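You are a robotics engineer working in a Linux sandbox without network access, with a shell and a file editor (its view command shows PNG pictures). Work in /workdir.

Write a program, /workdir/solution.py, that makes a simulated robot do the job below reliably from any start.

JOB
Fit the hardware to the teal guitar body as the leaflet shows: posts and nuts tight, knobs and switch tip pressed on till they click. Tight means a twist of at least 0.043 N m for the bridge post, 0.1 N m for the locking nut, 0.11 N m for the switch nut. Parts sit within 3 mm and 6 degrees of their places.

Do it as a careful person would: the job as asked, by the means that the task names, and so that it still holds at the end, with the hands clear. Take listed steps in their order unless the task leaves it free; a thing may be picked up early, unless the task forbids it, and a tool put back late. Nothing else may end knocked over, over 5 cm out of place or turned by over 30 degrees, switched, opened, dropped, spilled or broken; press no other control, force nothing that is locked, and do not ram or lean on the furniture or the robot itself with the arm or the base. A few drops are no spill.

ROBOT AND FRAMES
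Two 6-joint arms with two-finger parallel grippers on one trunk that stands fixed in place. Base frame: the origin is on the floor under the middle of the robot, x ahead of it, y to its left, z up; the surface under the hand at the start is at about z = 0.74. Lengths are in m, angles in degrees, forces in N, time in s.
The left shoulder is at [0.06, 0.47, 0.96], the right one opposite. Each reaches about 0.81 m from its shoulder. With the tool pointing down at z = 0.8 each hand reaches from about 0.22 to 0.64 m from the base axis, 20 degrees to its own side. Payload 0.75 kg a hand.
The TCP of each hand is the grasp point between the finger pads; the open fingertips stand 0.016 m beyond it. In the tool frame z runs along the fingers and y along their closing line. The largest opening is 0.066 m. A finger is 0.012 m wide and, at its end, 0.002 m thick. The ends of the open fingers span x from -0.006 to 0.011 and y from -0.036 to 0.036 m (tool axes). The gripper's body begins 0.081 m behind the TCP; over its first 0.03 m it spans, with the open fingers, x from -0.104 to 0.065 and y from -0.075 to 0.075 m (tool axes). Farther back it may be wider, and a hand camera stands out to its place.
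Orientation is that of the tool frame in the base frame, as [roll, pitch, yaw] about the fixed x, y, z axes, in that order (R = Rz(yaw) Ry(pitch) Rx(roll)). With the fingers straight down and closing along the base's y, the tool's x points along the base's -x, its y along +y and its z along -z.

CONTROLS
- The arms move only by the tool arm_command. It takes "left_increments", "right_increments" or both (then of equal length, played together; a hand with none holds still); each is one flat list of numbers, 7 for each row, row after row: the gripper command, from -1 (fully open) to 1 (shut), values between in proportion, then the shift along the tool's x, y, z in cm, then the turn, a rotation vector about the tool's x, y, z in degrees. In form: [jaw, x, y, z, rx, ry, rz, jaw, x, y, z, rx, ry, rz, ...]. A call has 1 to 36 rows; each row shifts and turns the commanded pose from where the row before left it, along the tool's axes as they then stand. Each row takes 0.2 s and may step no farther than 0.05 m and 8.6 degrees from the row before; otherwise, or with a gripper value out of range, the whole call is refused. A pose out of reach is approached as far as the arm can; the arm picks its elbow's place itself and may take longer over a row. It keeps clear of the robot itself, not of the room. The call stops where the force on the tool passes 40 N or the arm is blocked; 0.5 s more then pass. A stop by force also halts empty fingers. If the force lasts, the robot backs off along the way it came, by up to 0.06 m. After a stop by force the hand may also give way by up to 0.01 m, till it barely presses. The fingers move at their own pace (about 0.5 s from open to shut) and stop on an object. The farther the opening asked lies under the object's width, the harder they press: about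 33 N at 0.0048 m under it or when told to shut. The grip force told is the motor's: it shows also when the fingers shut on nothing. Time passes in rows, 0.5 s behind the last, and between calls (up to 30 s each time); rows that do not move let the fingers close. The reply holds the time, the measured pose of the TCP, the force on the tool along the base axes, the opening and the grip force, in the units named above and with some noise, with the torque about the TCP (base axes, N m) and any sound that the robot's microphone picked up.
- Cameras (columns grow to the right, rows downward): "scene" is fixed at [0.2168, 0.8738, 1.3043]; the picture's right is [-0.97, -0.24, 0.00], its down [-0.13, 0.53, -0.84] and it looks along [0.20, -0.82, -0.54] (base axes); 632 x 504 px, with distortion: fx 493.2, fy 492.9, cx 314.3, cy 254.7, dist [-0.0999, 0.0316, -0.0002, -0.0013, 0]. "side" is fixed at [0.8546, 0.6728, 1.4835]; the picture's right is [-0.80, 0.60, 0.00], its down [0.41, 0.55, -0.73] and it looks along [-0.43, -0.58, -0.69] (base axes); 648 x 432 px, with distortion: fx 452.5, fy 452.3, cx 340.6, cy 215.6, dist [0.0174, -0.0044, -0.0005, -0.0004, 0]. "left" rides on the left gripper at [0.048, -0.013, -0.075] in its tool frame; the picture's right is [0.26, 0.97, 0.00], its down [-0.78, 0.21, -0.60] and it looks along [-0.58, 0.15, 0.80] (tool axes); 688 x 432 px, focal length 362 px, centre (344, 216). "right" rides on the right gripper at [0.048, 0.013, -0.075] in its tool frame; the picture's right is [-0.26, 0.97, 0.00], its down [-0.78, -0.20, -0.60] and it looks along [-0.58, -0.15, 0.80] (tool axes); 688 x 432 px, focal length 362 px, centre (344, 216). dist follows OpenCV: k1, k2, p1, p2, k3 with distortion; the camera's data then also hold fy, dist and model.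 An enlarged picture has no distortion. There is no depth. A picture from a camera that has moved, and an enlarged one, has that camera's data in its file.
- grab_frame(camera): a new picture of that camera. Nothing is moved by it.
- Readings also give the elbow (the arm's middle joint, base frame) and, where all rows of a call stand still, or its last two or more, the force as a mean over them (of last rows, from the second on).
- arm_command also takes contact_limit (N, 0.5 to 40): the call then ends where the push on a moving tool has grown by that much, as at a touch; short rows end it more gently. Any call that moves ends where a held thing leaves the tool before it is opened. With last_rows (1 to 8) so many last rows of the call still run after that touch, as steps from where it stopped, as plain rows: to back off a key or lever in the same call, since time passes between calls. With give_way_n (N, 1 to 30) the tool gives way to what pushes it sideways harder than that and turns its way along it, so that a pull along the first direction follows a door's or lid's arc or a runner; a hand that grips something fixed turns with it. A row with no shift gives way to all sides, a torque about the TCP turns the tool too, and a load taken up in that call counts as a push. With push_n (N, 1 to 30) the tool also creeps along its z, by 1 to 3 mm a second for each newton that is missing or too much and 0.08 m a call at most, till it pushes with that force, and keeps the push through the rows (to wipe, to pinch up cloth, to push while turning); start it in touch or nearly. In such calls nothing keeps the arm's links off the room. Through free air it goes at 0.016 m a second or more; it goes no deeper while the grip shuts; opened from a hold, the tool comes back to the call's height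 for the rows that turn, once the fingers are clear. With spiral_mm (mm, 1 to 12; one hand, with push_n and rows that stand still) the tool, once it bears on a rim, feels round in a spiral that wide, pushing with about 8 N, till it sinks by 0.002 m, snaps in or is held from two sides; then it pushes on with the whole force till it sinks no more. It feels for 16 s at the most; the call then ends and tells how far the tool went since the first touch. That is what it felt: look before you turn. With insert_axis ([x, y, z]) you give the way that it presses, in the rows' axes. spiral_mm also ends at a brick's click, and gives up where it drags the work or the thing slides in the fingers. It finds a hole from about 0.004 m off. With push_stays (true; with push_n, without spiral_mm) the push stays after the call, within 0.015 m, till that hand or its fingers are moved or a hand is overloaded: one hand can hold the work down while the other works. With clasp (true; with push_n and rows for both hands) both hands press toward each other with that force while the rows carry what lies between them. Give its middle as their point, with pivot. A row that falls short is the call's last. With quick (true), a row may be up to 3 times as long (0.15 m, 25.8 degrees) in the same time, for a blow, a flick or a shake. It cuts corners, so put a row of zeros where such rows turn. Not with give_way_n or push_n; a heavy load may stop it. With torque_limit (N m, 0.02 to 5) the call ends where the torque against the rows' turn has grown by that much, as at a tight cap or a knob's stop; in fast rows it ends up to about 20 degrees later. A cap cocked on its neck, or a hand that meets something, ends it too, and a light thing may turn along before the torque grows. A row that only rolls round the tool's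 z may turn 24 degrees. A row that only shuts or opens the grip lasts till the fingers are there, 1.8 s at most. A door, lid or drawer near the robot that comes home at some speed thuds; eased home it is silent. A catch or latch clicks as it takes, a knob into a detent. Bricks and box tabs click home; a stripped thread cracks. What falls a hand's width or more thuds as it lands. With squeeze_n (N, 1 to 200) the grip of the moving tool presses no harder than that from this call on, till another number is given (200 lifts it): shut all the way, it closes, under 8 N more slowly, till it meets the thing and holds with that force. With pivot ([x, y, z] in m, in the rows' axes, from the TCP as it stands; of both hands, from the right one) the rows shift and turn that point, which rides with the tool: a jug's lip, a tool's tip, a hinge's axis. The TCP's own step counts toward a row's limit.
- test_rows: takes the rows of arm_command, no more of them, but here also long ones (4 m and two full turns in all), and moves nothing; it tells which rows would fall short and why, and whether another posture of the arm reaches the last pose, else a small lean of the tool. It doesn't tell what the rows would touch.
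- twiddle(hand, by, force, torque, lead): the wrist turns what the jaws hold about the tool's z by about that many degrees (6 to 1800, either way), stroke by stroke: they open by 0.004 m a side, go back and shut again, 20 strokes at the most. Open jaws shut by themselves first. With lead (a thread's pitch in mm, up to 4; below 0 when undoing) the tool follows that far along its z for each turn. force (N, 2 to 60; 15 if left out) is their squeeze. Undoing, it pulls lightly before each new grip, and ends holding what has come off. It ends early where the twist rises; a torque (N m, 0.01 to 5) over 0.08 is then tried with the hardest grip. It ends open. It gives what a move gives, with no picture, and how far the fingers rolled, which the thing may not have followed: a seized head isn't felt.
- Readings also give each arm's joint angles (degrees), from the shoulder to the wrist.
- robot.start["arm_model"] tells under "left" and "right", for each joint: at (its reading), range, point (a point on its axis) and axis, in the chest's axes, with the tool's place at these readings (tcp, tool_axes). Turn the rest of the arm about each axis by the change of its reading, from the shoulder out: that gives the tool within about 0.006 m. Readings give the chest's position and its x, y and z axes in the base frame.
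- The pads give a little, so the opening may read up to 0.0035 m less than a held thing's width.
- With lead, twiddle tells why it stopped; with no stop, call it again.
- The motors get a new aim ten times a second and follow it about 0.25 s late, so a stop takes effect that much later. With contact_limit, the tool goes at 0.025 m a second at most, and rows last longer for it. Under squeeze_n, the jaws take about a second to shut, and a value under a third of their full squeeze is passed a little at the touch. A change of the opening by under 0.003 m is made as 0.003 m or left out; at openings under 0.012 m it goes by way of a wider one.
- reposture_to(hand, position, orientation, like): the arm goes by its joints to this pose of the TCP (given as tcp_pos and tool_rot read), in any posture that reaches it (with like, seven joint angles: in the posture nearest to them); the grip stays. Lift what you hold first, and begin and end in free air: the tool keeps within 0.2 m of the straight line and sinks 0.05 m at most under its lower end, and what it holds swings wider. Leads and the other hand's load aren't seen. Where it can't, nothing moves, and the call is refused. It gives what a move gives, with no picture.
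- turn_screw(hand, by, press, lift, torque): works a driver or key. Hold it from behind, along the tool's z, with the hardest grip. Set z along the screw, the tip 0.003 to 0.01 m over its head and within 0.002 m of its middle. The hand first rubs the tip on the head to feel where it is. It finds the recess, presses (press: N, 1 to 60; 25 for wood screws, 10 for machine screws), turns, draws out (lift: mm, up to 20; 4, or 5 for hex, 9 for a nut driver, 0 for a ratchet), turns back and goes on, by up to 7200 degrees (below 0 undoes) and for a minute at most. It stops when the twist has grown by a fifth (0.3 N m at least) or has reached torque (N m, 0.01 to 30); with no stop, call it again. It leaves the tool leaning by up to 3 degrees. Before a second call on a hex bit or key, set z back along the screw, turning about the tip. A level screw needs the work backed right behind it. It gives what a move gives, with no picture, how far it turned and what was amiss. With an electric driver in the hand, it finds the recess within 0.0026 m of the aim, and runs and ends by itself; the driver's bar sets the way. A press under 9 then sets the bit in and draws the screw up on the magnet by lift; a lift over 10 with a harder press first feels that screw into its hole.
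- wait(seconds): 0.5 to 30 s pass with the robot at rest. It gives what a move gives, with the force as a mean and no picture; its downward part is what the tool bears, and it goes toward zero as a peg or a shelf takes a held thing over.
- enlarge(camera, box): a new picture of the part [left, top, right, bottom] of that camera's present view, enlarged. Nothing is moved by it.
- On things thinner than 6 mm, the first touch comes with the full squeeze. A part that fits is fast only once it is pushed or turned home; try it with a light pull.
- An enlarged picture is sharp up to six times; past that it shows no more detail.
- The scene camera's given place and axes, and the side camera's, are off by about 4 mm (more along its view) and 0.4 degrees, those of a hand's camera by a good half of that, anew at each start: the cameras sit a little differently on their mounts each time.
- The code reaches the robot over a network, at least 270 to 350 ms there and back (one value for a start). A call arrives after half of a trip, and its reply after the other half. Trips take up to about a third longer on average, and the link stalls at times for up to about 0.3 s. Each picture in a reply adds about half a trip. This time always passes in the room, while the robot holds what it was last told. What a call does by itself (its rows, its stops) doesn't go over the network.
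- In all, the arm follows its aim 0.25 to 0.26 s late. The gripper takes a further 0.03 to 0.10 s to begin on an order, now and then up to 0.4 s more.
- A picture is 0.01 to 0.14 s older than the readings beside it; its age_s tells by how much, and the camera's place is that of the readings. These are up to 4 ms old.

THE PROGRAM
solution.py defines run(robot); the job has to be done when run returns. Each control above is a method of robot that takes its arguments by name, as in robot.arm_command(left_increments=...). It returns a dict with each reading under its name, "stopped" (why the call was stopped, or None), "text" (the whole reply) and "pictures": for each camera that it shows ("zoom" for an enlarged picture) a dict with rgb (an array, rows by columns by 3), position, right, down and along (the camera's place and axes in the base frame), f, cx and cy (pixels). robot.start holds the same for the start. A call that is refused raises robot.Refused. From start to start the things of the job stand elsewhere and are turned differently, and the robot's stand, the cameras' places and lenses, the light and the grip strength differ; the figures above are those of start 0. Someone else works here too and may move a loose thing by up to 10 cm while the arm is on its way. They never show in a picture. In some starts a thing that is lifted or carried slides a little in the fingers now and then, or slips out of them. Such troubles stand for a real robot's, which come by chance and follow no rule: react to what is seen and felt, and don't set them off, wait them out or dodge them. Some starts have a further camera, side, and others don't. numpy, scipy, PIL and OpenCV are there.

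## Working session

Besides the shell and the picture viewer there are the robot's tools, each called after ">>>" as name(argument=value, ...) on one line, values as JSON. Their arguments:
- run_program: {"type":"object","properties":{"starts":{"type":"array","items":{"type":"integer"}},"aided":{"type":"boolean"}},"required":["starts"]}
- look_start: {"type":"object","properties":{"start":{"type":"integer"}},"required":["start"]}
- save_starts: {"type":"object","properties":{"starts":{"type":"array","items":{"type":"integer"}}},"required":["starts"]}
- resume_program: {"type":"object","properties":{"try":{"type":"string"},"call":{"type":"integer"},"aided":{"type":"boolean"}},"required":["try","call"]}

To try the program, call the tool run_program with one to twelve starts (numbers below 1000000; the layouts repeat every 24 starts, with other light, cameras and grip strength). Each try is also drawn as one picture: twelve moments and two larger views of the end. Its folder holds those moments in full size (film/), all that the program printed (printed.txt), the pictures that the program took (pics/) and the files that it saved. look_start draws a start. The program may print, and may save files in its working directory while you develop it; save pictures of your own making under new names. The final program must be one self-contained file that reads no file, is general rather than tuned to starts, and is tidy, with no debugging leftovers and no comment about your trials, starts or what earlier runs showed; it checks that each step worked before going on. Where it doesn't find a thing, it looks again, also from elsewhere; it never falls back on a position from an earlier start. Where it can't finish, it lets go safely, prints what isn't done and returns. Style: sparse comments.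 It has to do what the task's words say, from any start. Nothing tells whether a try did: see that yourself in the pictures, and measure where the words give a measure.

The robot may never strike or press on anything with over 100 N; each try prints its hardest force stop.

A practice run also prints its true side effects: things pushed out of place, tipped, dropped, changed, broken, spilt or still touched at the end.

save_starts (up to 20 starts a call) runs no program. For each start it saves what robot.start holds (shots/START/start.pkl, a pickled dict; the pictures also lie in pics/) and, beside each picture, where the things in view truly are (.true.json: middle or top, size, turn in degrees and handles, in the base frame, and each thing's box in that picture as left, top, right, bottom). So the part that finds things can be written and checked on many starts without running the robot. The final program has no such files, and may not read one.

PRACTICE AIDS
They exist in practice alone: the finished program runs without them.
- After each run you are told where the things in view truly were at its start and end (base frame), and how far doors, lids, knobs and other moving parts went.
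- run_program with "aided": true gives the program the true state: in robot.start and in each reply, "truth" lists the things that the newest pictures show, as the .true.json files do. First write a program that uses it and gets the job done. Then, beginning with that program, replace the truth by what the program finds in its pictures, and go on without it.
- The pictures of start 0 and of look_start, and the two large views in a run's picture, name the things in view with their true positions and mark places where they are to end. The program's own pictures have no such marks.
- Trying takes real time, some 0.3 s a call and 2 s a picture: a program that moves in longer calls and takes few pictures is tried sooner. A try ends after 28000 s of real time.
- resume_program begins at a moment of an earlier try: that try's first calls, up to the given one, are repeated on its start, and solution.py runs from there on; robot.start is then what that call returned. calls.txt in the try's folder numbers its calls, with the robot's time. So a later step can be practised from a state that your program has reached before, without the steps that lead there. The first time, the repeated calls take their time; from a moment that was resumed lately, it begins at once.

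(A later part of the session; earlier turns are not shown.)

```bash
cd /workdir; cat src/p4_calibrate.py; cat dev/devrun.py dev/crude.py dev/x1.py dev/x2.py dev/off.py dev/mont.py dev/build.sh
```

```text
# ---------------------------------------------------------------- calibration

def fingertip_in_camera(arm, pictures):
    """Where the middle of the fingertips lies in the camera's frame, from their outline in many pictures."""
    stack = np.array([cv2.GaussianBlur(p.rgb, (0, 0), 0.7).max(2) for p in pictures])
    high = np.percentile(stack, 80, axis=0).astype(np.float32)
    outline = Picture(np.dstack([np.clip(high, 0, 255)] * 3), pictures[0].f, pictures[0].c, arm.lens)
    level = cv2.threshold(high.astype(np.uint8), 0, 255, cv2.THRESH_OTSU)[0]
    dark = Picture(np.dstack([(high > level) * 100.] * 3), outline.f, outline.c, arm.lens)
    tip, root = blade(0), blade(30)
    edges = [both_fingers(pair, pictures[0].opening) for pair in ([tip[3], root[3]], [tip[0], root[0]], [tip[0], tip[2]])]
    shape = Drawn(*(np.vstack([edge, edge[1] + 1e-6]) / MM for pair in edges for edge in pair))
    ways = freedom(*[('shift', way, 0.004) for way in np.eye(3)], *[('turn', way, 0.3) for way in np.eye(3)])
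    pose = fit([dark], shape, Pose(), ways, (4, 3, 2, 1.5, 1, 0.6), pivot=PAD)[0]
    pose, match, _ = fit([outline], shape, pose, ways, (0.5, 0.3, 0.2), pivot=PAD)
    return arm.lens.inv @ (pose @ PAD), match


def keypoints(picture):
    mask = cv2.erode(picture.free(), np.ones((15, 15), np.uint8))
    sift = cv2.SIFT_create(1000, contrastThreshold=0.015, enable_precise_upscale=True)
    keys, looks = sift.detectAndCompute(cv2.cvtColor(picture.rgb, cv2.COLOR_RGB2GRAY), mask)
    if len(keys) < 20:
        return None
    uv = np.array([k.pt for k in keys])
    return picture.on_level(uv, 0.77), uv, np.sqrt(looks / looks.sum(1, keepdims=True))


def feature_sightings(pictures):
    """Pairs of (picture, pixel) that show the same SIFT feature."""
    found = {i: f for i, f in enumerate(map(keypoints, pictures)) if f}
    for i, j in itertools.combinations(found, 2):
        (at, uv, looks), (at2, uv2, looks2) = found[i], found[j]
        alike = looks @ looks2.T * (cdist(at, at2) < 0.1)
        best, gaps = alike.argmax(1), np.sqrt(np.maximum(1 - np.partition(alike, -2, 1)[:, -2:], 0))
        a = np.flatnonzero((gaps[:, 1] < 0.75 * gaps[:, 0]) & (gaps[:, 1] < 0.33) & (alike.argmax(0)[best] == np.arange(len(best))))
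        if len(a) >= 12:
            f, c = pictures[i].f, pictures[i].c
            sound = cv2.findEssentialMat((uv[a] - c) / f, (uv2[best[a]] - c) / f, np.eye(3), cv2.RANSAC, 0.999, 0.8 / f)[1]
            if sound is not None and sound.sum() >= 10:
                yield from ([(i, uv[k]), (j, uv2[best[k]])] for k in a[sound.ravel() > 0][:40])


class Chart:
    """A grid on a level over the bench; rows run along x and columns along y."""

    def __init__(self, z, cell, low=(0.15, -0.8), high=(0.9, 0.7)):
        self.z, self.cell, self.low = z, cell, np.array(low)
        self.shape = tuple(np.round((np.array(high) - low) / cell).astype(int))

    def point(self, index):
        xy = self.low + np.asarray(index) * self.cell
        return np.concatenate([xy, np.full_like(xy[..., :1], self.z)], -1)

    def index(self, X):
        return (np.asarray(X)[..., :2] - self.low) / self.cell

    def warp(self, picture, image, smooth=True):
        K = np.array([[picture.f, 0, picture.c[0]], [0, picture.f, picture.c[1]], [0, 0, 1]])
        frame = np.c_[(0, self.cell, 0), (self.cell, 0, 0), self.point((0, 0)) - picture.pose.p]
        flags = (cv2.INTER_LINEAR if smooth else cv2.INTER_NEAREST) | cv2.WARP_INVERSE_MAP
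        return cv2.warpPerspective(image, K @ picture.pose.R.T @ frame, self.shape[::-1], flags=flags)

    def shown(self, picture, slant=55):
        """Mask of the cells that the picture shows, no farther than slant from straight down."""
        v, u = np.indices(picture.rgb.shape[:2])
        steep = picture.free() & (angle_between(picture.ray(np.dstack([u, v])), -UP) < slant)
        near = np.zeros(self.shape, np.uint8)
        cv2.circle(near, self.index(picture.pose.p)[::-1].astype(int), int(1.5 * (picture.pose.p[2] - self.z) / self.cell), 1, -1)
        return self.warp(picture, steep, False) & near


def patch_sightings(pictures, z, reach):
    """Lists of (picture, pixel) that show the same patch of a level surface."""
    chart, half = Chart(z, 0.8 * MM), 20
    flats, shown = [], []
    for picture in pictures:
        grey = np.log(chart.warp(picture, picture.rgb.mean(2, dtype=np.float32)) + 20)
        flats.append((cv2.GaussianBlur(grey, (0, 0), 0.9) - cv2.GaussianBlur(grey, (0, 0), 4)).clip(-0.06, 0.06).astype(np.float16))
        shown.append(cv2.erode(chart.shown(picture), np.ones((2 * half + 15,) * 2, np.uint8))[::half, ::half])
    for cell in np.argwhere(np.sum(shown, 0) >= 3):
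        at = cell * half
        if min(*at, *(chart.shape - at)) <= half + reach:
            continue
        views = sorted((i for i, s in enumerate(shown) if s[tuple(cell)]), key=lambda i: norm(pictures[i].pose.p - chart.point(at)))
        cut = lambda i, r: flats[i][at[0] - r:at[0] + r + 1, at[1] - r:at[1] + r + 1].astype(np.float32)
        track = [(views[0], pictures[views[0]].project(chart.point(at)))]
        for i in views[1:]:
            score = cv2.matchTemplate(cut(i, half + reach), cut(views[0], half), cv2.TM_CCOEFF_NORMED)
            r, c = np.unravel_index(score.argmax(), score.shape)
            if score[r, c] > 0.55 and 0 < min(r, c) and max(r, c) < 2 * reach:
                s = score[r - 1:r + 2, c - 1:c + 2]
                cross = (s[0, 0] + s[2, 2] - s[0, 2] - s[2, 0]) / 4
                curve = -np.array([[s[0, 1] + s[2, 1] - 2 * s[1, 1], cross], [cross, s[1, 0] + s[1, 2] - 2 * s[1, 1]]])
                if np.linalg.eigvalsh(curve)[0] > 0.03:
                    peak = (r, c) + np.linalg.solve(curve, [s[2, 1] - s[0, 1], s[1, 2] - s[1, 0]]) / 2
                    track.append((i, pictures[i].project(chart.point(at + peak - reach))))
        if len(track) >= 3:
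            yield track


def adjust(arms, pictures, tracks, tips, leeways):
    """Fits each arm's joint offsets and camera mount so that the rays of each track meet; gives the sound points."""
    point, source, uv = (np.array(a) for a in zip(*[(n, *sighting) for n, track in enumerate(tracks) for sighting in track]))
    rays = unit(np.c_[(uv - pictures[0].c) / pictures[0].f, np.ones(len(uv))])
    own = [np.array([p.arm is arm for p in pictures]) for arm in arms]
    readings = np.array([p.q for p in pictures])
    scale = np.r_[rad([0.5, 0.7, 0.7, 2.5, 2.5, 2.5]), [3 * MM] * 3, rad([0.3] * 3)]
    total = coo_matrix((np.ones(len(point)), (point, np.arange(len(point))))).tocsr()

    def misses(x):
        places, axes, prior = np.zeros((len(pictures), 3)), np.zeros((len(pictures), 3, 3)), [x]
        for arm, mine, values, (tip, match) in zip(arms, own, x.reshape(-1, 12) * scale, tips):
            arm.offset, arm.mount = values[:6], values[6:]
            eyes = arm.tool(readings[mine]) @ arm.eye()
            places[mine], axes[mine] = eyes.p, eyes.R
            prior.append((arm.eye().inv @ PAD - tip) / (0.1 * MM) * (match > 0.5))
        d = apply(axes[source], rays)
        M = (np.eye(3) - d[:, :, None] * d[:, None]) * trust[:, None, None] ** 2
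        A = (total @ M.reshape(-1, 9)).reshape(-1, 3, 3) + 1e-9 * np.eye(3)
        X = np.linalg.solve(A, (total @ apply(M, places[source]))[..., None])[..., 0]
        return np.cross(unit(X[point] - places[source]), d) * pictures[0].f, np.concatenate(prior), X

    def residual(x):
        e, prior, X = misses(x)
        return np.r_[(e * trust[:, None]).ravel() / 1.5, prior, (X[bench, 2] - X[bench, 2].sum() / max(bench.sum(), 1)) / (5 * MM)]

    x, trust = np.concatenate([np.r_[arm.offset, arm.mount] / scale for arm in arms]), np.ones(len(point))
    for leeway in leeways:
        e, _, X = misses(x)
        trust = 1 / (1 + (norm(e, axis=1) / leeway) ** 2) ** 0.75
        good = total @ (trust > 0.6) >= 3
        bench = good & (abs(X[:, 2] - commonest(X[good, 2], 0.74, 0.008)) < 2.5 * MM) & (leeway < 1)
        r = residual(x)
        J = np.array([residual(x + 1e-3 * way) - r for way in np.eye(len(x))]).T / 1e-3
        x = x - np.linalg.lstsq(J, r, rcond=None)[0]
    X = misses(x)[2]
    for picture in pictures:
        picture.arm.place_picture(picture)
    return X[good]


def calibrate(arms, pictures):
    tips = [fingertip_in_camera(arm, [p for p in pictures if p.arm is arm]) for arm in arms]
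    features = list(feature_sightings(pictures))
    adjust(arms, pictures, features, tips, (20, 10, 5, 3, 2, 1, 1))
    for reach in (14, 7):
        patches = [track for z in (0.743, 0.789) for track in patch_sightings(pictures, z, reach)]
        points = adjust(arms, pictures, features[::3] + patches, tips, (3, 1.5, 0.8, 0.6, 0.6))
    return points


def commonest(values, near, within):
    """The mode of the values round near."""
    levels = near + np.arange(-within, within, 0.1 * MM)
    return levels[np.exp(-0.5 * ((values[:, None] - levels) / (0.6 * MM)) ** 2).sum(0).argmax()]

# ---- dev harness
import pickle, time, traceback
np.set_printoptions(precision=2, suppress=True, linewidth=200)
CAL = {18: ([0.23,0.35,-0.19,0.05,0.00,-2.76,1.92,-0.90,0.45,-0.06,-0.17,0.08],[0.26,0.06,0.08,-1.54,0.74,0.15,5.41,1.06,-2.84,0.08,0.02,0.01])}
OUT = open('out.txt', 'w')
SHOTS, LOG = [], []
NOW = [0., 0]
def say(*a):
    print('[%d %.0fs]' % (NOW[1], NOW[0]), *a, file=OUT, flush=True)
def setcal(b, n):
    for arm, c in zip(b.arms, CAL[n]):
        arm.offset = rad(c[:6]); arm.mount = np.r_[np.array(c[6:9]) / 1000, rad(c[9:])]
def keep(name, pic, **kw):
    cv2.imwrite('s%03d_%s.jpg' % (len(SHOTS), name), pic.rgb[:, :, ::-1], [cv2.IMWRITE_JPEG_QUALITY, 97])
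    SHOTS.append(dict(name=name, p=pic.pose.p, R=pic.pose.R, f=pic.f, c=pic.c, q=pic.q, side=pic.arm.side, opening=pic.opening, tool=(pic.tool.p, pic.tool.R), call=NOW[1], **kw))
    return pic
_call = Bot.call
def call(self, name, **kw):
    aims = [a.aim.copy() for a in self.arms]
    r = _call(self, name, **kw)
    NOW[1] += 1
    NOW[0] = r.get('clock', NOW[0])
    LOG.append(dict(name=name, kw=kw, r={k: v for k, v in r.items() if k not in ('pictures',)}, aims=aims, qs=[a.q.copy() for a in self.arms], n=NOW[1]))
    extra = [l for l in r.get('text', '').split('\n') if l and not l.startswith(('clock', 'left_', 'right_', 'chest', 'truth')) and 'joints allow' not in l]
    if extra and name not in ('enlarge', 'grab_frame'): say('   >>', name, ' | '.join(extra)[:400])
    return r
Bot.call = call
def dump():
    pickle.dump(LOG, open('log.pkl', 'wb')); pickle.dump(SHOTS, open('shots.pkl', 'wb'))
def run(robot):
    try:
        main(robot)
    except Exception:
        say(traceback.format_exc())
    finally:
        dump()
CAL[4] = ([-0.70,-0.01,-0.29,3.33,-1.45,-2.31,-0.6,-0.9,2.1,0.03,0.35,0.06],[0.09,-0.13,0.14,-1.72,0.0,0.22,-2.6,-2.2,1.5,-0.18,0.26,0.0])
CAL[18] = ([0.23,0.35,-0.19,0.05,0.00,-2.76,1.8,-1.0,0.6,-0.08,-0.1,0.06],[0.26,0.06,0.08,-1.54,0.74,0.15,5.4,1.0,-1.9,0.08,0.0,0.01])
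PARK = rad([5, -10, 95, 0, 85, 0])
def between(a, b, n):
    w = rotvec(b.R @ a.R.T)
    return [Pose(a.p + (b.p - a.p) * t, turn(w * t) @ a.R) for t in np.arange(1, n + 1) / n]
def line(arm, pose, n=None, **kw):
    a = arm.tool(arm.goal); n = n or max(3, int(norm(pose.p - a.p) / 0.012))
    qs = [arm.solve(p) for p in between(a, pose, n)]
    assert min(arm.room(q) for q in qs) > 0, deg(qs[-1])
    return arm.move(qs, **kw)
def travel(arm, pose, z=0.88):
    arm.sync()
    q = arm.solve(pose) if isinstance(pose, Pose) else pose; assert arm.room(q) > 0, deg(q)
    up = lambda q: q - np.eye(6)[1] * max(0, z - arm.tool(q).p[2]) / norm((arm.tool(q).p - arm.shoulder)[:2])
    return arm.move([up(arm.q), up(q), q], rest=2)
def err(arm, pose):
    t = arm.tool(); return np.r_[(t.p - pose.p) / MM, deg(rotvec(t.R @ pose.R.T))]
def fine(arm, pose, tol=0.5):
    for i in range(5):
        e = err(arm, pose)
        if norm(e[:2]) < tol: break
        J = arm.jacobian(arm.q)[:2][:, 3:5]
        dq = np.zeros(6); dq[3:5] = -np.linalg.solve(J, e[:2] * MM)
        arm.move([arm.q + dq])
        say('  fine', e[:3], '->', err(arm, pose)[:3], deg(dq[3:5]))
def view_q(arm, X, distance, azimuth=None, slant=20, ray=(0, -.35, 1), low=0.825):
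    yaw, lean, roll = (g.ravel() for g in np.meshgrid(np.arange(-180, 180, 10), np.arange(-30, 61, 7.5), np.arange(-30, 31, 10)))
    R = hand_axes(yaw, lean, roll); spot = arm.eye() @ (unit(ray) * distance)
    poses = Pose(X - apply(R, spot), R); q = arm.solve(poses)
    d = apply(R, arm.eye().R @ unit(ray))
    want = -UP * np.cos(rad(slant)) + heading(bearing(X - arm.shoulder) + (azimuth or 0)) * np.sin(rad(slant))
    cost = angle_between(d, want) + 0.05 * deg(abs(q[:, 5])) + 1e3 * (arm.room(q) < 3) + 1e3 * (poses.p[:, 2] < low)
    return q[cost.argmin()] if cost.min() < 1e3 else None
def locate(arm, shape, pose, name, half=0.02, reach=0.008, height=0., pics=()):
    pic = keep(name, arm.look(pose.p + UP * shape.height / 2, half))
    s, p = slide(pic, shape, pose, reach)
    if pics:
        p1 = slide(pics[0], shape, pose, reach)[1]; mid = UP * shape.height * .7
        A = np.zeros((3, 3)); b = np.zeros(3)
        for c, x in ((pic.pose.p, p.p + mid), (pics[0].pose.p, p1.p + mid)):
            d = unit(x - c); M = np.eye(3) - np.outer(d, d); A += M; b += M @ c
        p = Pose(np.linalg.solve(A, b) - mid, p.R)
    p, m, v = fit([pic, *pics], shape, p, level_freedom(height=0.003 if pics else height))
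    say(name, 'at', p.p / MM, 'slide %.2f match %.2f vis %.2f' % (s, m, v))
    return p
def state(arm, what):
    say(what, 'tcp', arm.tool().p / MM, 'lag', deg(arm.aim - arm.q), 'F', arm.force, 'T', arm.torque, 'open %.1f grip %.1f' % (arm.opening / MM, arm.squeeze))
def pick(arm, shape, pose, name, yaw, lean=0., clear=0.002, squeeze=15, wide=0.012):
    R = hand_axes(yaw, lean)
    g = lambda p: Pose(p.p + UP * (clear + .005 * abs(np.sin(rad(lean)))) - R @ PAD, R)
    arm.grip(2 * shape.radius + wide)
    travel(arm, view_q(arm, pose.p, 0.15, 90, 25)); first = keep(name + '1', arm.look(pose.p + UP * shape.height / 2, .022))
    travel(arm, g(pose) + UP * 0.03, 0.82)
    pose = locate(arm, shape, pose, name, pics=[first])
    line(arm, g(pose) + UP * 0.012); say('pre', err(arm, g(pose) + UP * .012)); line(arm, g(pose) + UP * .005); fine(arm, g(pose), 1.)
    line(arm, Pose(g(pose).p, arm.tool().R)); say('at', err(arm, g(pose)))
    arm.grip(0., squeeze_n=squeeze); state(arm, 'shut')
    pose = locate(arm, shape, pose, name + '_shut', reach=0.003)
    held = arm.tool().inv @ pose
    say('held', held.p / MM, held.axis)
    line(arm, arm.tool() + UP * 0.04); state(arm, 'lifted')
    keep(name + '_up', arm.look((arm.tool() @ held).p, 0.02))
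    return held
def bring(arm, held, shape, seat, name, top, yaw, lean=0.):
    R = hand_axes(yaw, lean)
    g = lambda s, h: Pose(s.p + UP * h - R @ held.p, R)
    travel(arm, view_q(arm, seat.p, 0.16, 90, 25, (0, -.45, 1))); first = keep(name + '1', arm.look(seat.p + UP * shape.height / 2, .025))
    travel(arm, g(seat, top + 0.035), 0.85)
    seat = locate(arm, shape, seat, name, half=0.025, pics=[first], reach=.012)
    line(arm, g(seat, top + 0.015)); line(arm, g(seat, top + 0.004)); say('over', err(arm, g(seat, top + 0.004)))
    fine(arm, g(seat, top))
    keep(name + '_over', arm.look(seat.p + UP * top, 0.025))
    return seat, g
def press(arm, depth, n, what, **kw):
    for i in range(n):
        r = line(arm, arm.tool(arm.goal) + UP * -depth, 2, free=False, **kw); state(arm, what)
        if r['stopped'] or arm.force[2] > 7: break
def main(robot):
    bot = Bot(robot); L, R = bot.arms
    n = 18 if abs(robot.start['left_tcp_pos'][0] - .2729) < .002 else 4
    setcal(bot, n)
    for arm in bot.arms: travel(arm, PARK)
    if n == 4:
        held = pick(L, NUT, Pose((.512, .379, .75)), 'nut', -10, squeeze=15)
        seat, g = bring(L, held, STUD, Pose((.399, .067, .789)), 'stud', 0.0245, -50)
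        press(L, 0.003, 6, 'nut down')
        keep('nut_on', L.look(seat.p + UP * .025, 0.025))
        for i, by in enumerate((180, 360, 720, 720, 1080)):
            r = bot.call('twiddle', hand='left', by=by, force=15, torque=0.12, lead=1.); L.jaw = 1 - 2 * L.opening / WIDE; state(L, 'twiddle'); L.adrift()
            locate(L, NUT, Pose(L.tool() @ held.p), 'nut_tw', height=.005); view(bot, 'scene', seat.p + UP * .02, .04, 'nut_tw')
        line(L, L.tool() + UP * 0.04, free=False)
        keep('nut_left', L.look(seat.p + UP * .02, 0.025)); view(bot, 'scene', seat.p + UP * .02, .04, 'nut_tw')
        return
    T = lambda *x: np.array(x)
    for arm, name, X, d, half in ((L, 'bush', T(.451, -.027, .79), .14, .012), (L, 'post', T(.525, .274, .758), .13, .015), (L, 'tip', T(.60, .31, .754), .13, .015),
                                 (R, 'switch', T(.566, -.236, .797), .14, .022), (R, 'gpin', T(.411, -.18, .795), .14, .015), (R, 'cav', T(.489, -.17, .785), .18, .05),
                                 (R, 'tail', T(.33, -.564, .748), .2, .056), (R, 'bridge', T(.336, -.485, .748), .2, .05), (R, 'guard', T(.71, -.403, .755), .23, .07),
                                 (R, 'pickup', T(.429, -.407, .76), .2, .05), (R, 'ring', T(.545, -.371, .745), .2, .055)):
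        if name == 'switch': travel(L, PARK)
        for az, sl in ((0, 5), (90, 50), (0, 55), (-90, 35)):
            q = view_q(arm, X, d, az, sl, (0, -.25, 1), low=0.83 if X[1] > -.4 else .86)
            if q is None: continue
            travel(arm, q, 0.9); keep(name, arm.look(X, half))
    X = T(.75, -.08, .79); travel(R, view_q(R, X, .27, 0, 50, (0, -.2, 1), low=.88), .95); keep('leaf', R.look())
    for dy in (0, .1): keep('leaf', R.look(X + (0, dy, 0), .055))
def view(bot, cam, X, half, name):
    d = bot.robot.start['pictures'][cam]; P = camera_pose(d); c = P.inv @ X
    u, v, h = d['cx'] + d['f'] * c[0] / c[2], d['cy'] + d['f'] * c[1] / c[2], half * d['f'] / c[2]
    H, W = d['rgb'].shape[:2]; w = h * W / H
    u = np.clip(u, w, W - w); v = np.clip(v, h, H - h)
    z = bot.call('enlarge', camera=cam, box=[float(x) for x in (u - w, v - h, u + w, v + h)])['pictures']['zoom']
    p = Picture(z['rgb'], z['f'], (z['cx'] - .5, z['cy'] - .5), camera_pose(z)); p.arm = bot.left; p.q = bot.left.q; p.opening = bot.left.opening; p.tool = bot.left.tool()
    return keep(name, p)
import sys,pickle,glob,cv2,time,numpy as np
np.set_printoptions(precision=2,suppress=True,linewidth=200)
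for f in sorted(glob.glob('/workdir/src/p*.py')): exec(compile(open(f).read(),f,'exec'))
class Fake: pass
def fakebot(n):
    r=Fake(); r.start=pickle.load(open(f'/workdir/shots/{n}/start.pkl','rb')); return Bot(r)
def shots(run,only=None):
    out=[]
    for i,s in enumerate(pickle.load(open(run+'/shots.pkl','rb'))):
        if only and not any(o in s['name'] for o in only): continue
        f=glob.glob('%s/s%03d_*'%(run,i))[0]
        p=Picture(cv2.imread(f)[:,:,::-1].copy(),s['f'],s['c'],Pose(s['p'],s['R'])); p.i=i
        p.__dict__.update({k:v for k,v in s.items() if k not in('p','R','tool')})
        if 'tool' in s:
            p.tool=Pose(*s['tool']); p.fingers=[(p.pose.inv@p.tool)@c for c in finger_hulls(p.opening)]
        out.append(p)
    return out
def draw(pic,shape=None,pose=None,im=None,col=(0,255,0),step=.6e-3,text=None):
    if im is None: im=np.ascontiguousarray(pic.rgb[:,:,::-1]).astype(np.uint8)
    if shape is not None:
        for u in outline_in(pic,shape,pose,step)[1]:
            if abs(u).max()<3000: cv2.circle(im,(int(u[0]*16),int(u[1]*16)),14,col,-1,cv2.LINE_AA,4)
    if text: cv2.putText(im,text,(125,20),0,.6,(0,255,255),2)
    return im
def grid(ims,cols,s=1,crop=0,out='/workdir/pics/t.png'):
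    ims=[i[:,crop:i.shape[1]-crop] for i in ims]
    if s!=1: ims=[cv2.resize(i,None,fx=s,fy=s,interpolation=cv2.INTER_AREA) for i in ims]
    h=max(i.shape[0] for i in ims); w=max(i.shape[1] for i in ims)
    ims=[np.pad(i,((0,h-i.shape[0]),(0,w-i.shape[1]),(0,0))) for i in ims]
    while len(ims)%cols: ims.append(ims[0]*0)
    cv2.imwrite(out,np.vstack([np.hstack(ims[i:i+cols]) for i in range(0,len(ims),cols)]))
def rect(pic,O,a,b,ea,eb,k=16,step=2):
    xs=np.arange(-ea,ea,1/k); ys=np.arange(eb[1],eb[0],-1/k)
    P=O+xs[None,:,None]*a/1000+ys[:,None,None]*b/1000
    im=cv2.remap(pic.rgb[:,:,::-1],pic.project(P).astype(np.float32),None,cv2.INTER_LINEAR); g=im.copy()
    for x in range(-int(ea//step)*step,int(ea)+1,step):
        u=int((x+ea)*k); cv2.line(g,(u,0),(u,len(ys)),(0,255,0) if x%(5*step) else (0,0,255)); cv2.putText(im,str(x),(u-5,10),0,.33,(255,255,0))
    for y in range(-int(-eb[0]//step)*step,int(eb[1])+1,step):
        v=int((eb[1]-y)*k); cv2.line(g,(0,v),(len(xs),v),(0,255,0) if y%(5*step) else (0,0,255)); cv2.putText(im,str(y),(0,v+3),0,.33,(255,255,0))
    im=cv2.addWeighted(im,.8,g,.2,0); cv2.putText(im,getattr(pic,'name',''),(30,len(ys)-5),0,.5,(0,255,255)); return im
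def tri(pics,uvs):
    A=np.zeros((3,3));b=np.zeros(3)
    for p,uv in zip(pics,uvs):
        d=unit(p.ray(uv)); M=np.eye(3)-np.outer(d,d); A+=M;b+=M@p.pose.p
    return np.linalg.solve(A,b)
def side(pic,O,ea=12,eb=(-6,20),**k):
    d=unit((O-pic.pose.p)*[1,1,0]); return rect(pic,np.array(O),np.cross(d,UP),UP,ea,eb,**k)
def survey_of(run,n=None):
    n=int(run.split('start')[-1]) if n is None else n
    b=fakebot(n%24); P=shots(run,['wide'])
    for p in P: p.arm=b.left if p.side=='left' else b.right; p.arm.place_picture(p)
    return b,P
def calibrated(run):
    b,P=survey_of(run)
    for a,c in zip(b.arms,pickle.load(open(run+'/cal.pkl','rb'))[0]): a.offset,a.mount=c[:6],c[6:]
    for p in P: p.arm.place_picture(p)
    return b,P
def mosaic(P,z,cell=.001,slant=45,**k):
    ch=Chart(z,cell,**k); A=np.array([np.where(ch.shown(p,slant)[...,None]>0,ch.warp(p,p.rgb),np.nan) for p in P],np.float16)
    import warnings; warnings.simplefilter('ignore')
    out=np.zeros(A.shape[1:],np.uint8)
    for i in range(0,len(out),50): out[i:i+50]=np.nan_to_num(np.nanmedian(A[:,i:i+50].astype(np.float32),0))
    return ch,out
def topview(ch,im,step=.05):
    im=np.ascontiguousarray(im[::-1,::-1,::-1]); H,W=im.shape[:2]
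    for x in np.arange(.0,1,step):
        r=int(H-1-(x-ch.low[0])/ch.cell); cv2.line(im,(0,r),(12,r),(0,255,0)); cv2.putText(im,'%.2f'%x,(14,r+4),0,.4,(0,255,0))
    for y in np.arange(-.8,.8,step):
        c=int(W-1-(y-ch.low[1])/ch.cell); cv2.line(im,(c,0),(c,12),(0,255,0)); cv2.putText(im,'%.2f'%y,(c-14,24),0,.35,(0,255,0))
    return im
import sys,glob,cv2,numpy as np
def mont(files,cols=4,w=500,out='pics/t.png',crop=None):
    ims=[]
    for f in files:
        im=cv2.imread(f) if isinstance(f,str) else f
        if crop: im=im[:,crop:-crop]
        im=cv2.resize(im,(w,int(w*432/(688-2*(crop or 0)))),interpolation=cv2.INTER_AREA)
        if isinstance(f,str): cv2.putText(im,f.split('/')[-1][:-4],(3,14),0,.5,(0,255,0),1)
        ims.append(im)
    while len(ims)%cols: ims.append(ims[0]*0)
    cv2.imwrite(out,np.vstack([np.hstack(ims[i:i+cols]) for i in range(0,len(ims),cols)]))
if __name__=='__main__':
    mont(sys.argv[4:],int(sys.argv[1]),int(sys.argv[2]),crop=int(sys.argv[3]))
#!/bin/bash
cd /workdir; cat src/p*.py dev/devrun.py "$@" > solution.py; python -m py_compile solution.py && wc -l solution.py
```

```bash
cd /workdir; sed -i 's/low=0.825/low=0.79/' dev/crude.py; sed -i "s/view_q(arm, pose.p, 0.15, 90, 25)/view_q(arm, pose.p, 0.17, 90, 25)/; s/view_q(arm, seat.p, 0.16, 90, 25, (0, -.45, 1))/view_q(arm, seat.p, 0.19, 90, 25, (0, -.45, 1), low=.835)/" dev/crude.py; dev/build.sh dev/crude.py dev/x2.py dev/x1.py; ls runs/014_start18; python dev/mont.py 5 400 100 runs/014_start18/s00*.jpg runs/014_start18/s01[0-9]*.jpg
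```

```text
862 solution.py
calls.txt
film
film.png
log.pkl
out.txt
pics
printed.txt
s000_bush.jpg
s001_bush.jpg
s002_bush.jpg
s003_bush.jpg
s004_switch.jpg
s005_switch.jpg
s006_switch.jpg
s007_switch.jpg
s008_gpin.jpg
s009_gpin.jpg
s010_gpin.jpg
s011_gpin.jpg
s012_cav.jpg
s013_cav.jpg
s014_cav.jpg
s015_cav.jpg
s016_guard.jpg
s017_guard.jpg
s018_guard.jpg
s019_guard.jpg
s020_pickup.jpg
s021_pickup.jpg
s022_pickup.jpg
s023_pickup.jpg
s024_ring.jpg
s025_ring.jpg
s026_ring.jpg
s027_ring.jpg
s028_leaf.jpg
s029_leaf.jpg
s030_leaf.jpg
shots.pkl
solution.py
```

View /workdir/pics/t.png

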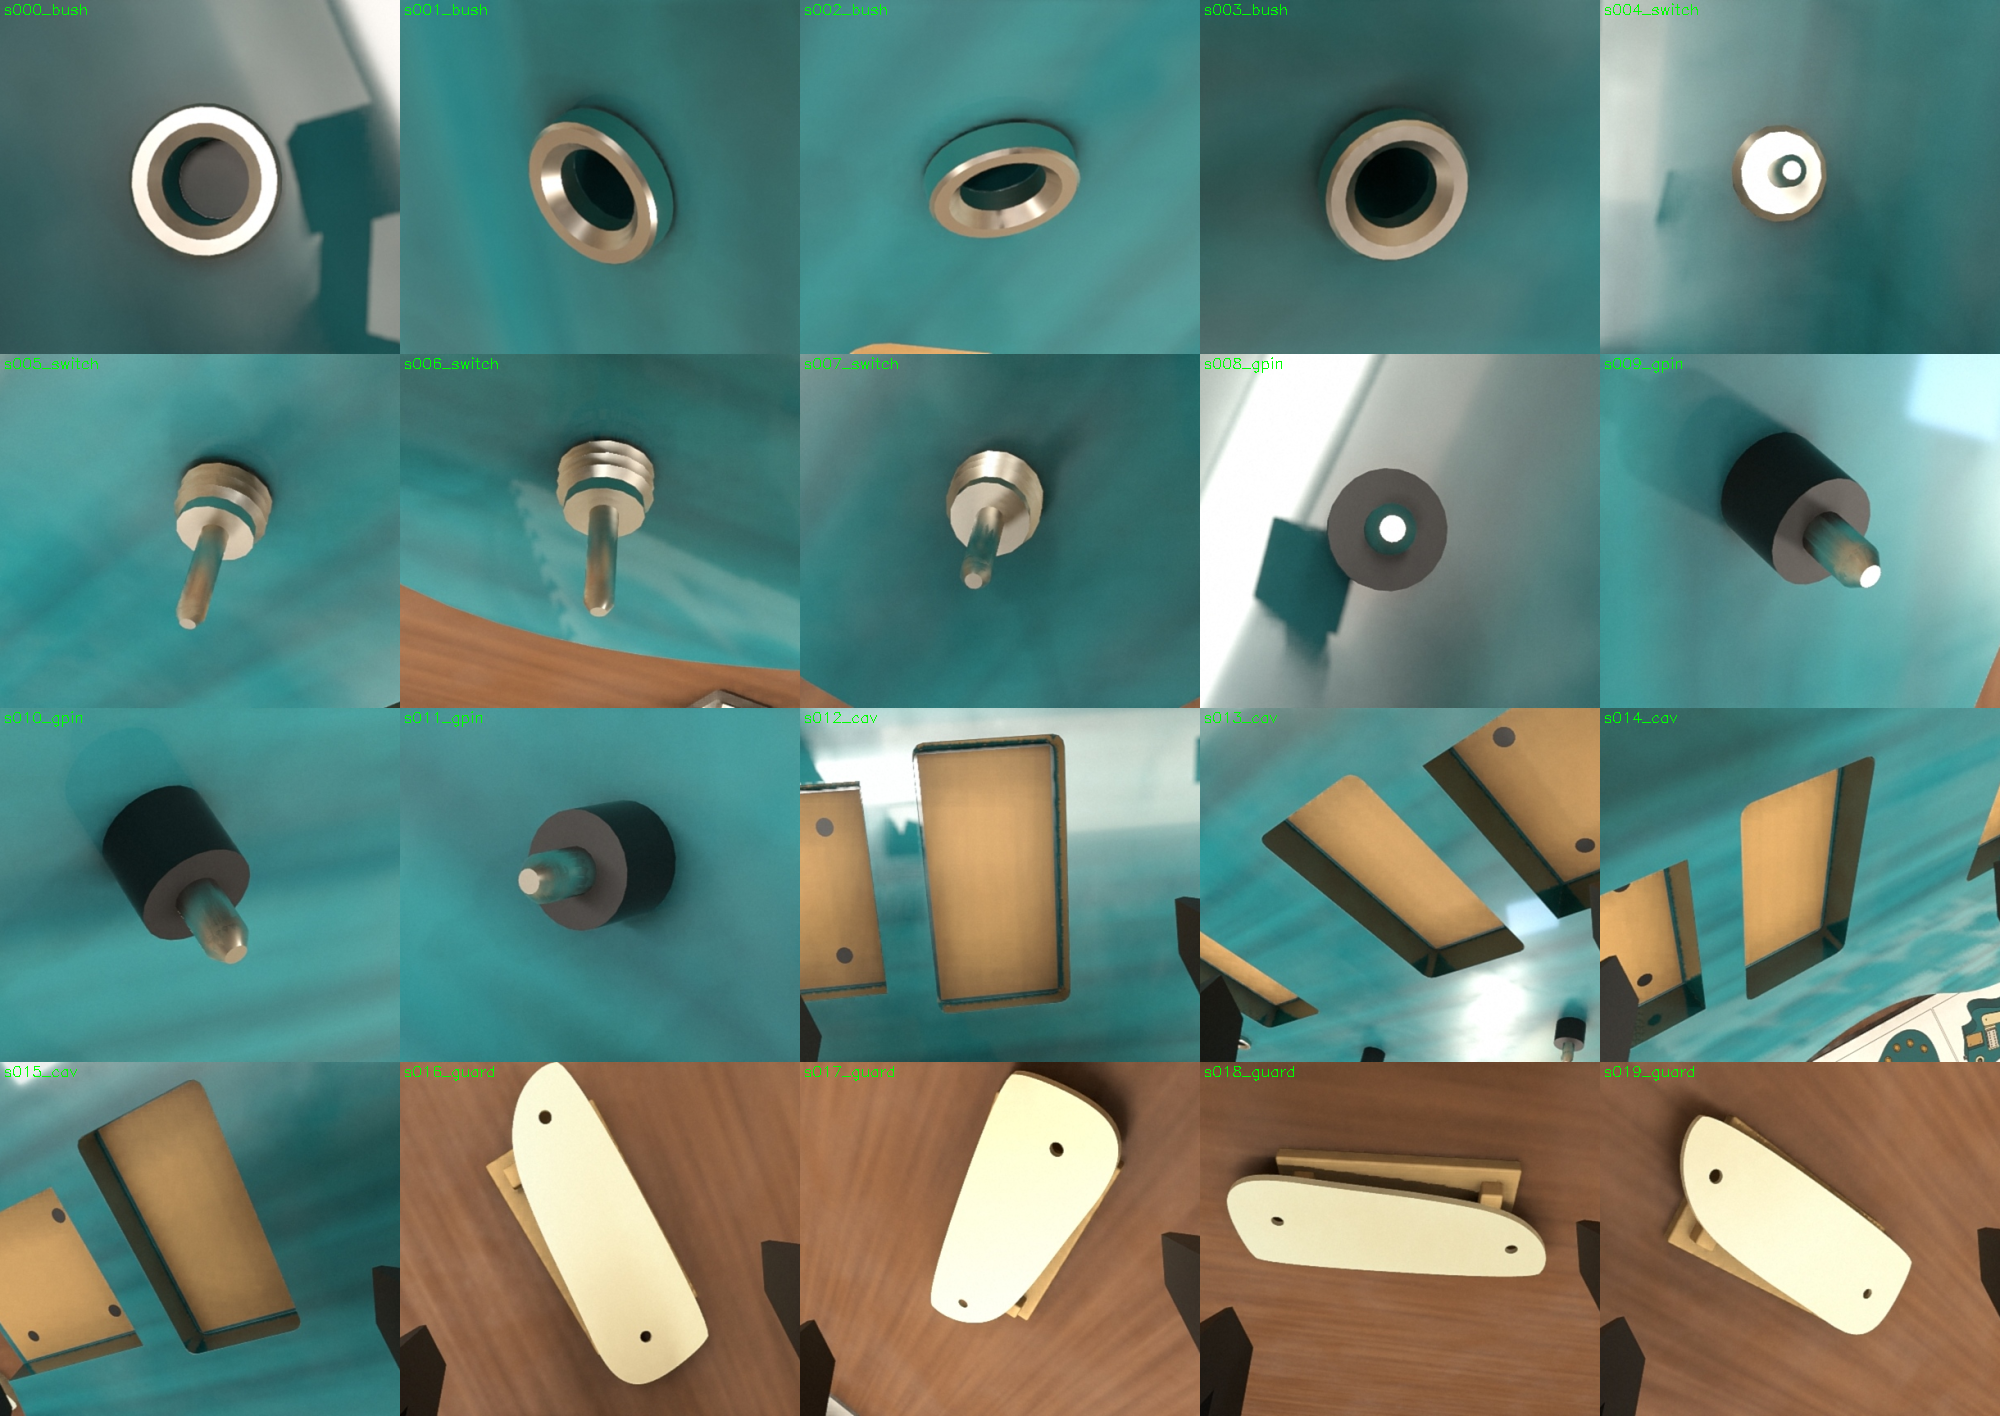

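>>> run_program(starts=[4])

```text
start 4: the program ran to its end; ended at 231 s after 48 calls; force stops 0; side effects: none; picture: runs/015_start4/film.png
truly, at the start (base frame, m): covered pickup middle [0.298, -0.294, 0.753], turned -83.0 degrees; pickup ring middle [0.328, -0.524, 0.744], turned -75.0 degrees; brass spacer middle [0.253, 0.182, 0.744], turned 52.0 degrees; covered pickup middle [0.417, -0.303, 0.753], turned -85.0 degrees; pickup ring middle [0.322, -0.392, 0.744], turned 153.0 degrees; brass spacer middle [0.264, 0.365, 0.744], turned -129.0 degrees; bridge middle [0.517, -0.491, 0.746], turned 122.0 degrees; tailpiece middle [0.421, -0.532, 0.747], turned -164.0 degrees; switch washer middle [0.435, 0.264, 0.759], turned -90.0 degrees; finger guard middle [0.55, -0.348, 0.755], turned -99.0 degrees; bridge post middle [0.356, 0.214, 0.748], turned 178.0 degrees; locking nut middle [0.499, 0.22, 0.746], turned 21.0 degrees; bridge post middle [0.566, 0.214, 0.748], turned 179.0 degrees; locking nut middle [0.512, 0.379, 0.756], turned 26.0 degrees; control knob middle [0.689, 0.341, 0.747], turned -45.0 degrees; control knob middle [0.339, 0.299, 0.757], turned 77.0 degrees
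truly, at the end (base frame, m): covered pickup middle [0.298, -0.294, 0.753], turned -83.0 degrees; pickup ring middle [0.328, -0.524, 0.744], turned -75.0 degrees; brass spacer middle [0.253, 0.182, 0.744], turned 52.0 degrees; covered pickup middle [0.417, -0.303, 0.753], turned -85.0 degrees; pickup ring middle [0.322, -0.392, 0.744], turned 153.0 degrees; brass spacer middle [0.264, 0.365, 0.744], turned -129.0 degrees; bridge middle [0.517, -0.491, 0.746], turned 122.0 degrees; tailpiece middle [0.421, -0.532, 0.747], turned -164.0 degrees; switch washer middle [0.435, 0.264, 0.759], turned -90.0 degrees; finger guard middle [0.55, -0.348, 0.755], turned -99.0 degrees; bridge post middle [0.356, 0.214, 0.748], turned 178.0 degrees; locking nut middle [0.499, 0.22, 0.746], turned 21.0 degrees; bridge post middle [0.566, 0.214, 0.748], turned 179.0 degrees; locking nut middle [0.398, 0.071, 0.818], turned -70.0 degrees; control knob middle [0.689, 0.341, 0.747], turned -45.0 degrees; control knob middle [0.339, 0.299, 0.757], turned 77.0 degrees
```

```bash
cd /workdir; cat runs/015_start4/out.txt; python dev/mont.py 5 400 100 runs/015_start4/s0*.jpg
```

```text
[9 16s] nut at [518.2 374.2 751.5] slide 0.57 match 0.60 vis 1.00
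[10 18s] pre [ 1.33  0.48  1.76  0.25 -0.21 -0.23]
[12 21s] at [-0.71 -0.66  0.02  0.15  0.17  0.32]
[13 23s] shut tcp [520.22 372.56 768.64] lag [ 0.19 -0.4  -0.39  0.09  0.09 -0.08] F [0.55 0.36 2.66] T [ 0.02 -0.06 -0.05] open 15.0 grip 12.4
[14 23s] nut_shut at [517.62 372.62 751.5 ] slide 0.39 match 0.61 vis 0.64
[14 23s] held [ 2.07 -0.11 17.01] [ 0.01 -0.   -1.  ]
[15 25s] lifted tcp [518.81 371.81 809.56] lag [ 0.14 -1.61 -1.13  0.17  0.06 -0.07] F [ 1.  -0.1 -2.3] T [ 0.01 -0.06  0.07] open 15.0 grip 11.8
[20 32s] stud at [403.89  64.73 788.98] slide 0.57 match 0.51 vis 1.00
[22 36s] over [-0.68  0.52 -2.04  0.42 -0.05  0.1 ]
[23 38s]   fine [-0.68  0.52  1.96] -> [-0.86  0.43  0.79] [-0.06 -0.24]
[24 39s]   fine [-0.86  0.43  0.79] -> [-0.9   0.47  0.79] [-0.12 -0.25]
[25 40s]   fine [-0.9   0.47  0.79] -> [-0.87  0.46  0.76] [-0.12 -0.27]
[26 41s]   fine [-0.87  0.46  0.76] -> [-0.73  0.24  0.18] [-0.12 -0.26]
[27 42s]   fine [-0.73  0.24  0.18] -> [-0.74  0.14  0.19] [-0.13 -0.18]
[29 44s] nut down tcp [404.83  63.13 830.38] lag [-0.43 -0.31 -0.35 -0.61 -0.96  0.17] F [-2.1  1.2  8.2] T [0.15 0.13 0.02] open 15.0 grip 12.3
[31 75s]    >> twiddle fingers rolled: 180.0 | strokes: 3
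[31 75s] twiddle tcp [403.13  63.15 833.27] lag [-0.92  0.35 -1.01  0.37 -0.7  -0.34] F [-1.37  1.96  0.84] T [0.07 0.   0.01] open 66.0 grip 0.1
[32 75s] nut_tw at [403.43  65.13 813.04] slide 0.46 match 0.64 vis 1.00
[34 125s]    >> twiddle fingers rolled: 360.0 | strokes: 6
[34 125s] twiddle tcp [401.19  67.2  823.2 ] lag [  0.22  -0.6   -0.92  -0.28   0.57 147.59] F [-2.83  3.17 -1.  ] T [-0.05 -0.01  0.02] open 44.9 grip 0.0
[35 125s] nut_tw at [401.59  65.1  811.28] slide 0.51 match 0.67 vis 1.00
[37 192s]    >> twiddle fingers rolled: 190.0 | strokes: 2 | stopped: the grip shut on nothing
[37 192s] twiddle tcp [402.31  62.49 805.86] lag [  -0.06   -2.03    0.31   -0.49    2.23 -104.87] F [ 0.65 -1.3   3.1 ] T [ 0.03  0.08 -0.03] open 10.3 grip 14.5
[38 192s] nut_tw at [394.83  62.29 788.5 ] slide 0.18 match 0.16 vis 0.45
[40 211s]    >> twiddle fingers rolled: 26.0 | strokes: 2 | stopped: the twist at the wrist rose to the torque asked for
[40 211s] twiddle tcp [399.78  62.7  805.84] lag [-0.15  0.01 -0.02 -0.13 -0.49 25.17] F [-1.12  1.69  0.26] T [-0.02  0.03 -0.04] open 38.3 grip 0.1
[41 211s] nut_tw at [403.17  55.94 787.69] slide 0.23 match 0.15 vis 1.00
[43 227s]    >> twiddle fingers rolled: 31.0 | strokes: 2 | stopped: the twist at the wrist rose to the torque asked for
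[43 227s] twiddle tcp [401.97  64.04 807.18] lag [  0.48  -0.17   0.6   -0.6   -0.73 -28.21] F [-1.11  1.42 -0.35] T [-0.05  0.   -0.02] open 17.6 grip 0.1
[44 227s] nut_tw at [403.77  59.21 790.31] slide 0.18 match 0.15 vis 0.88
```

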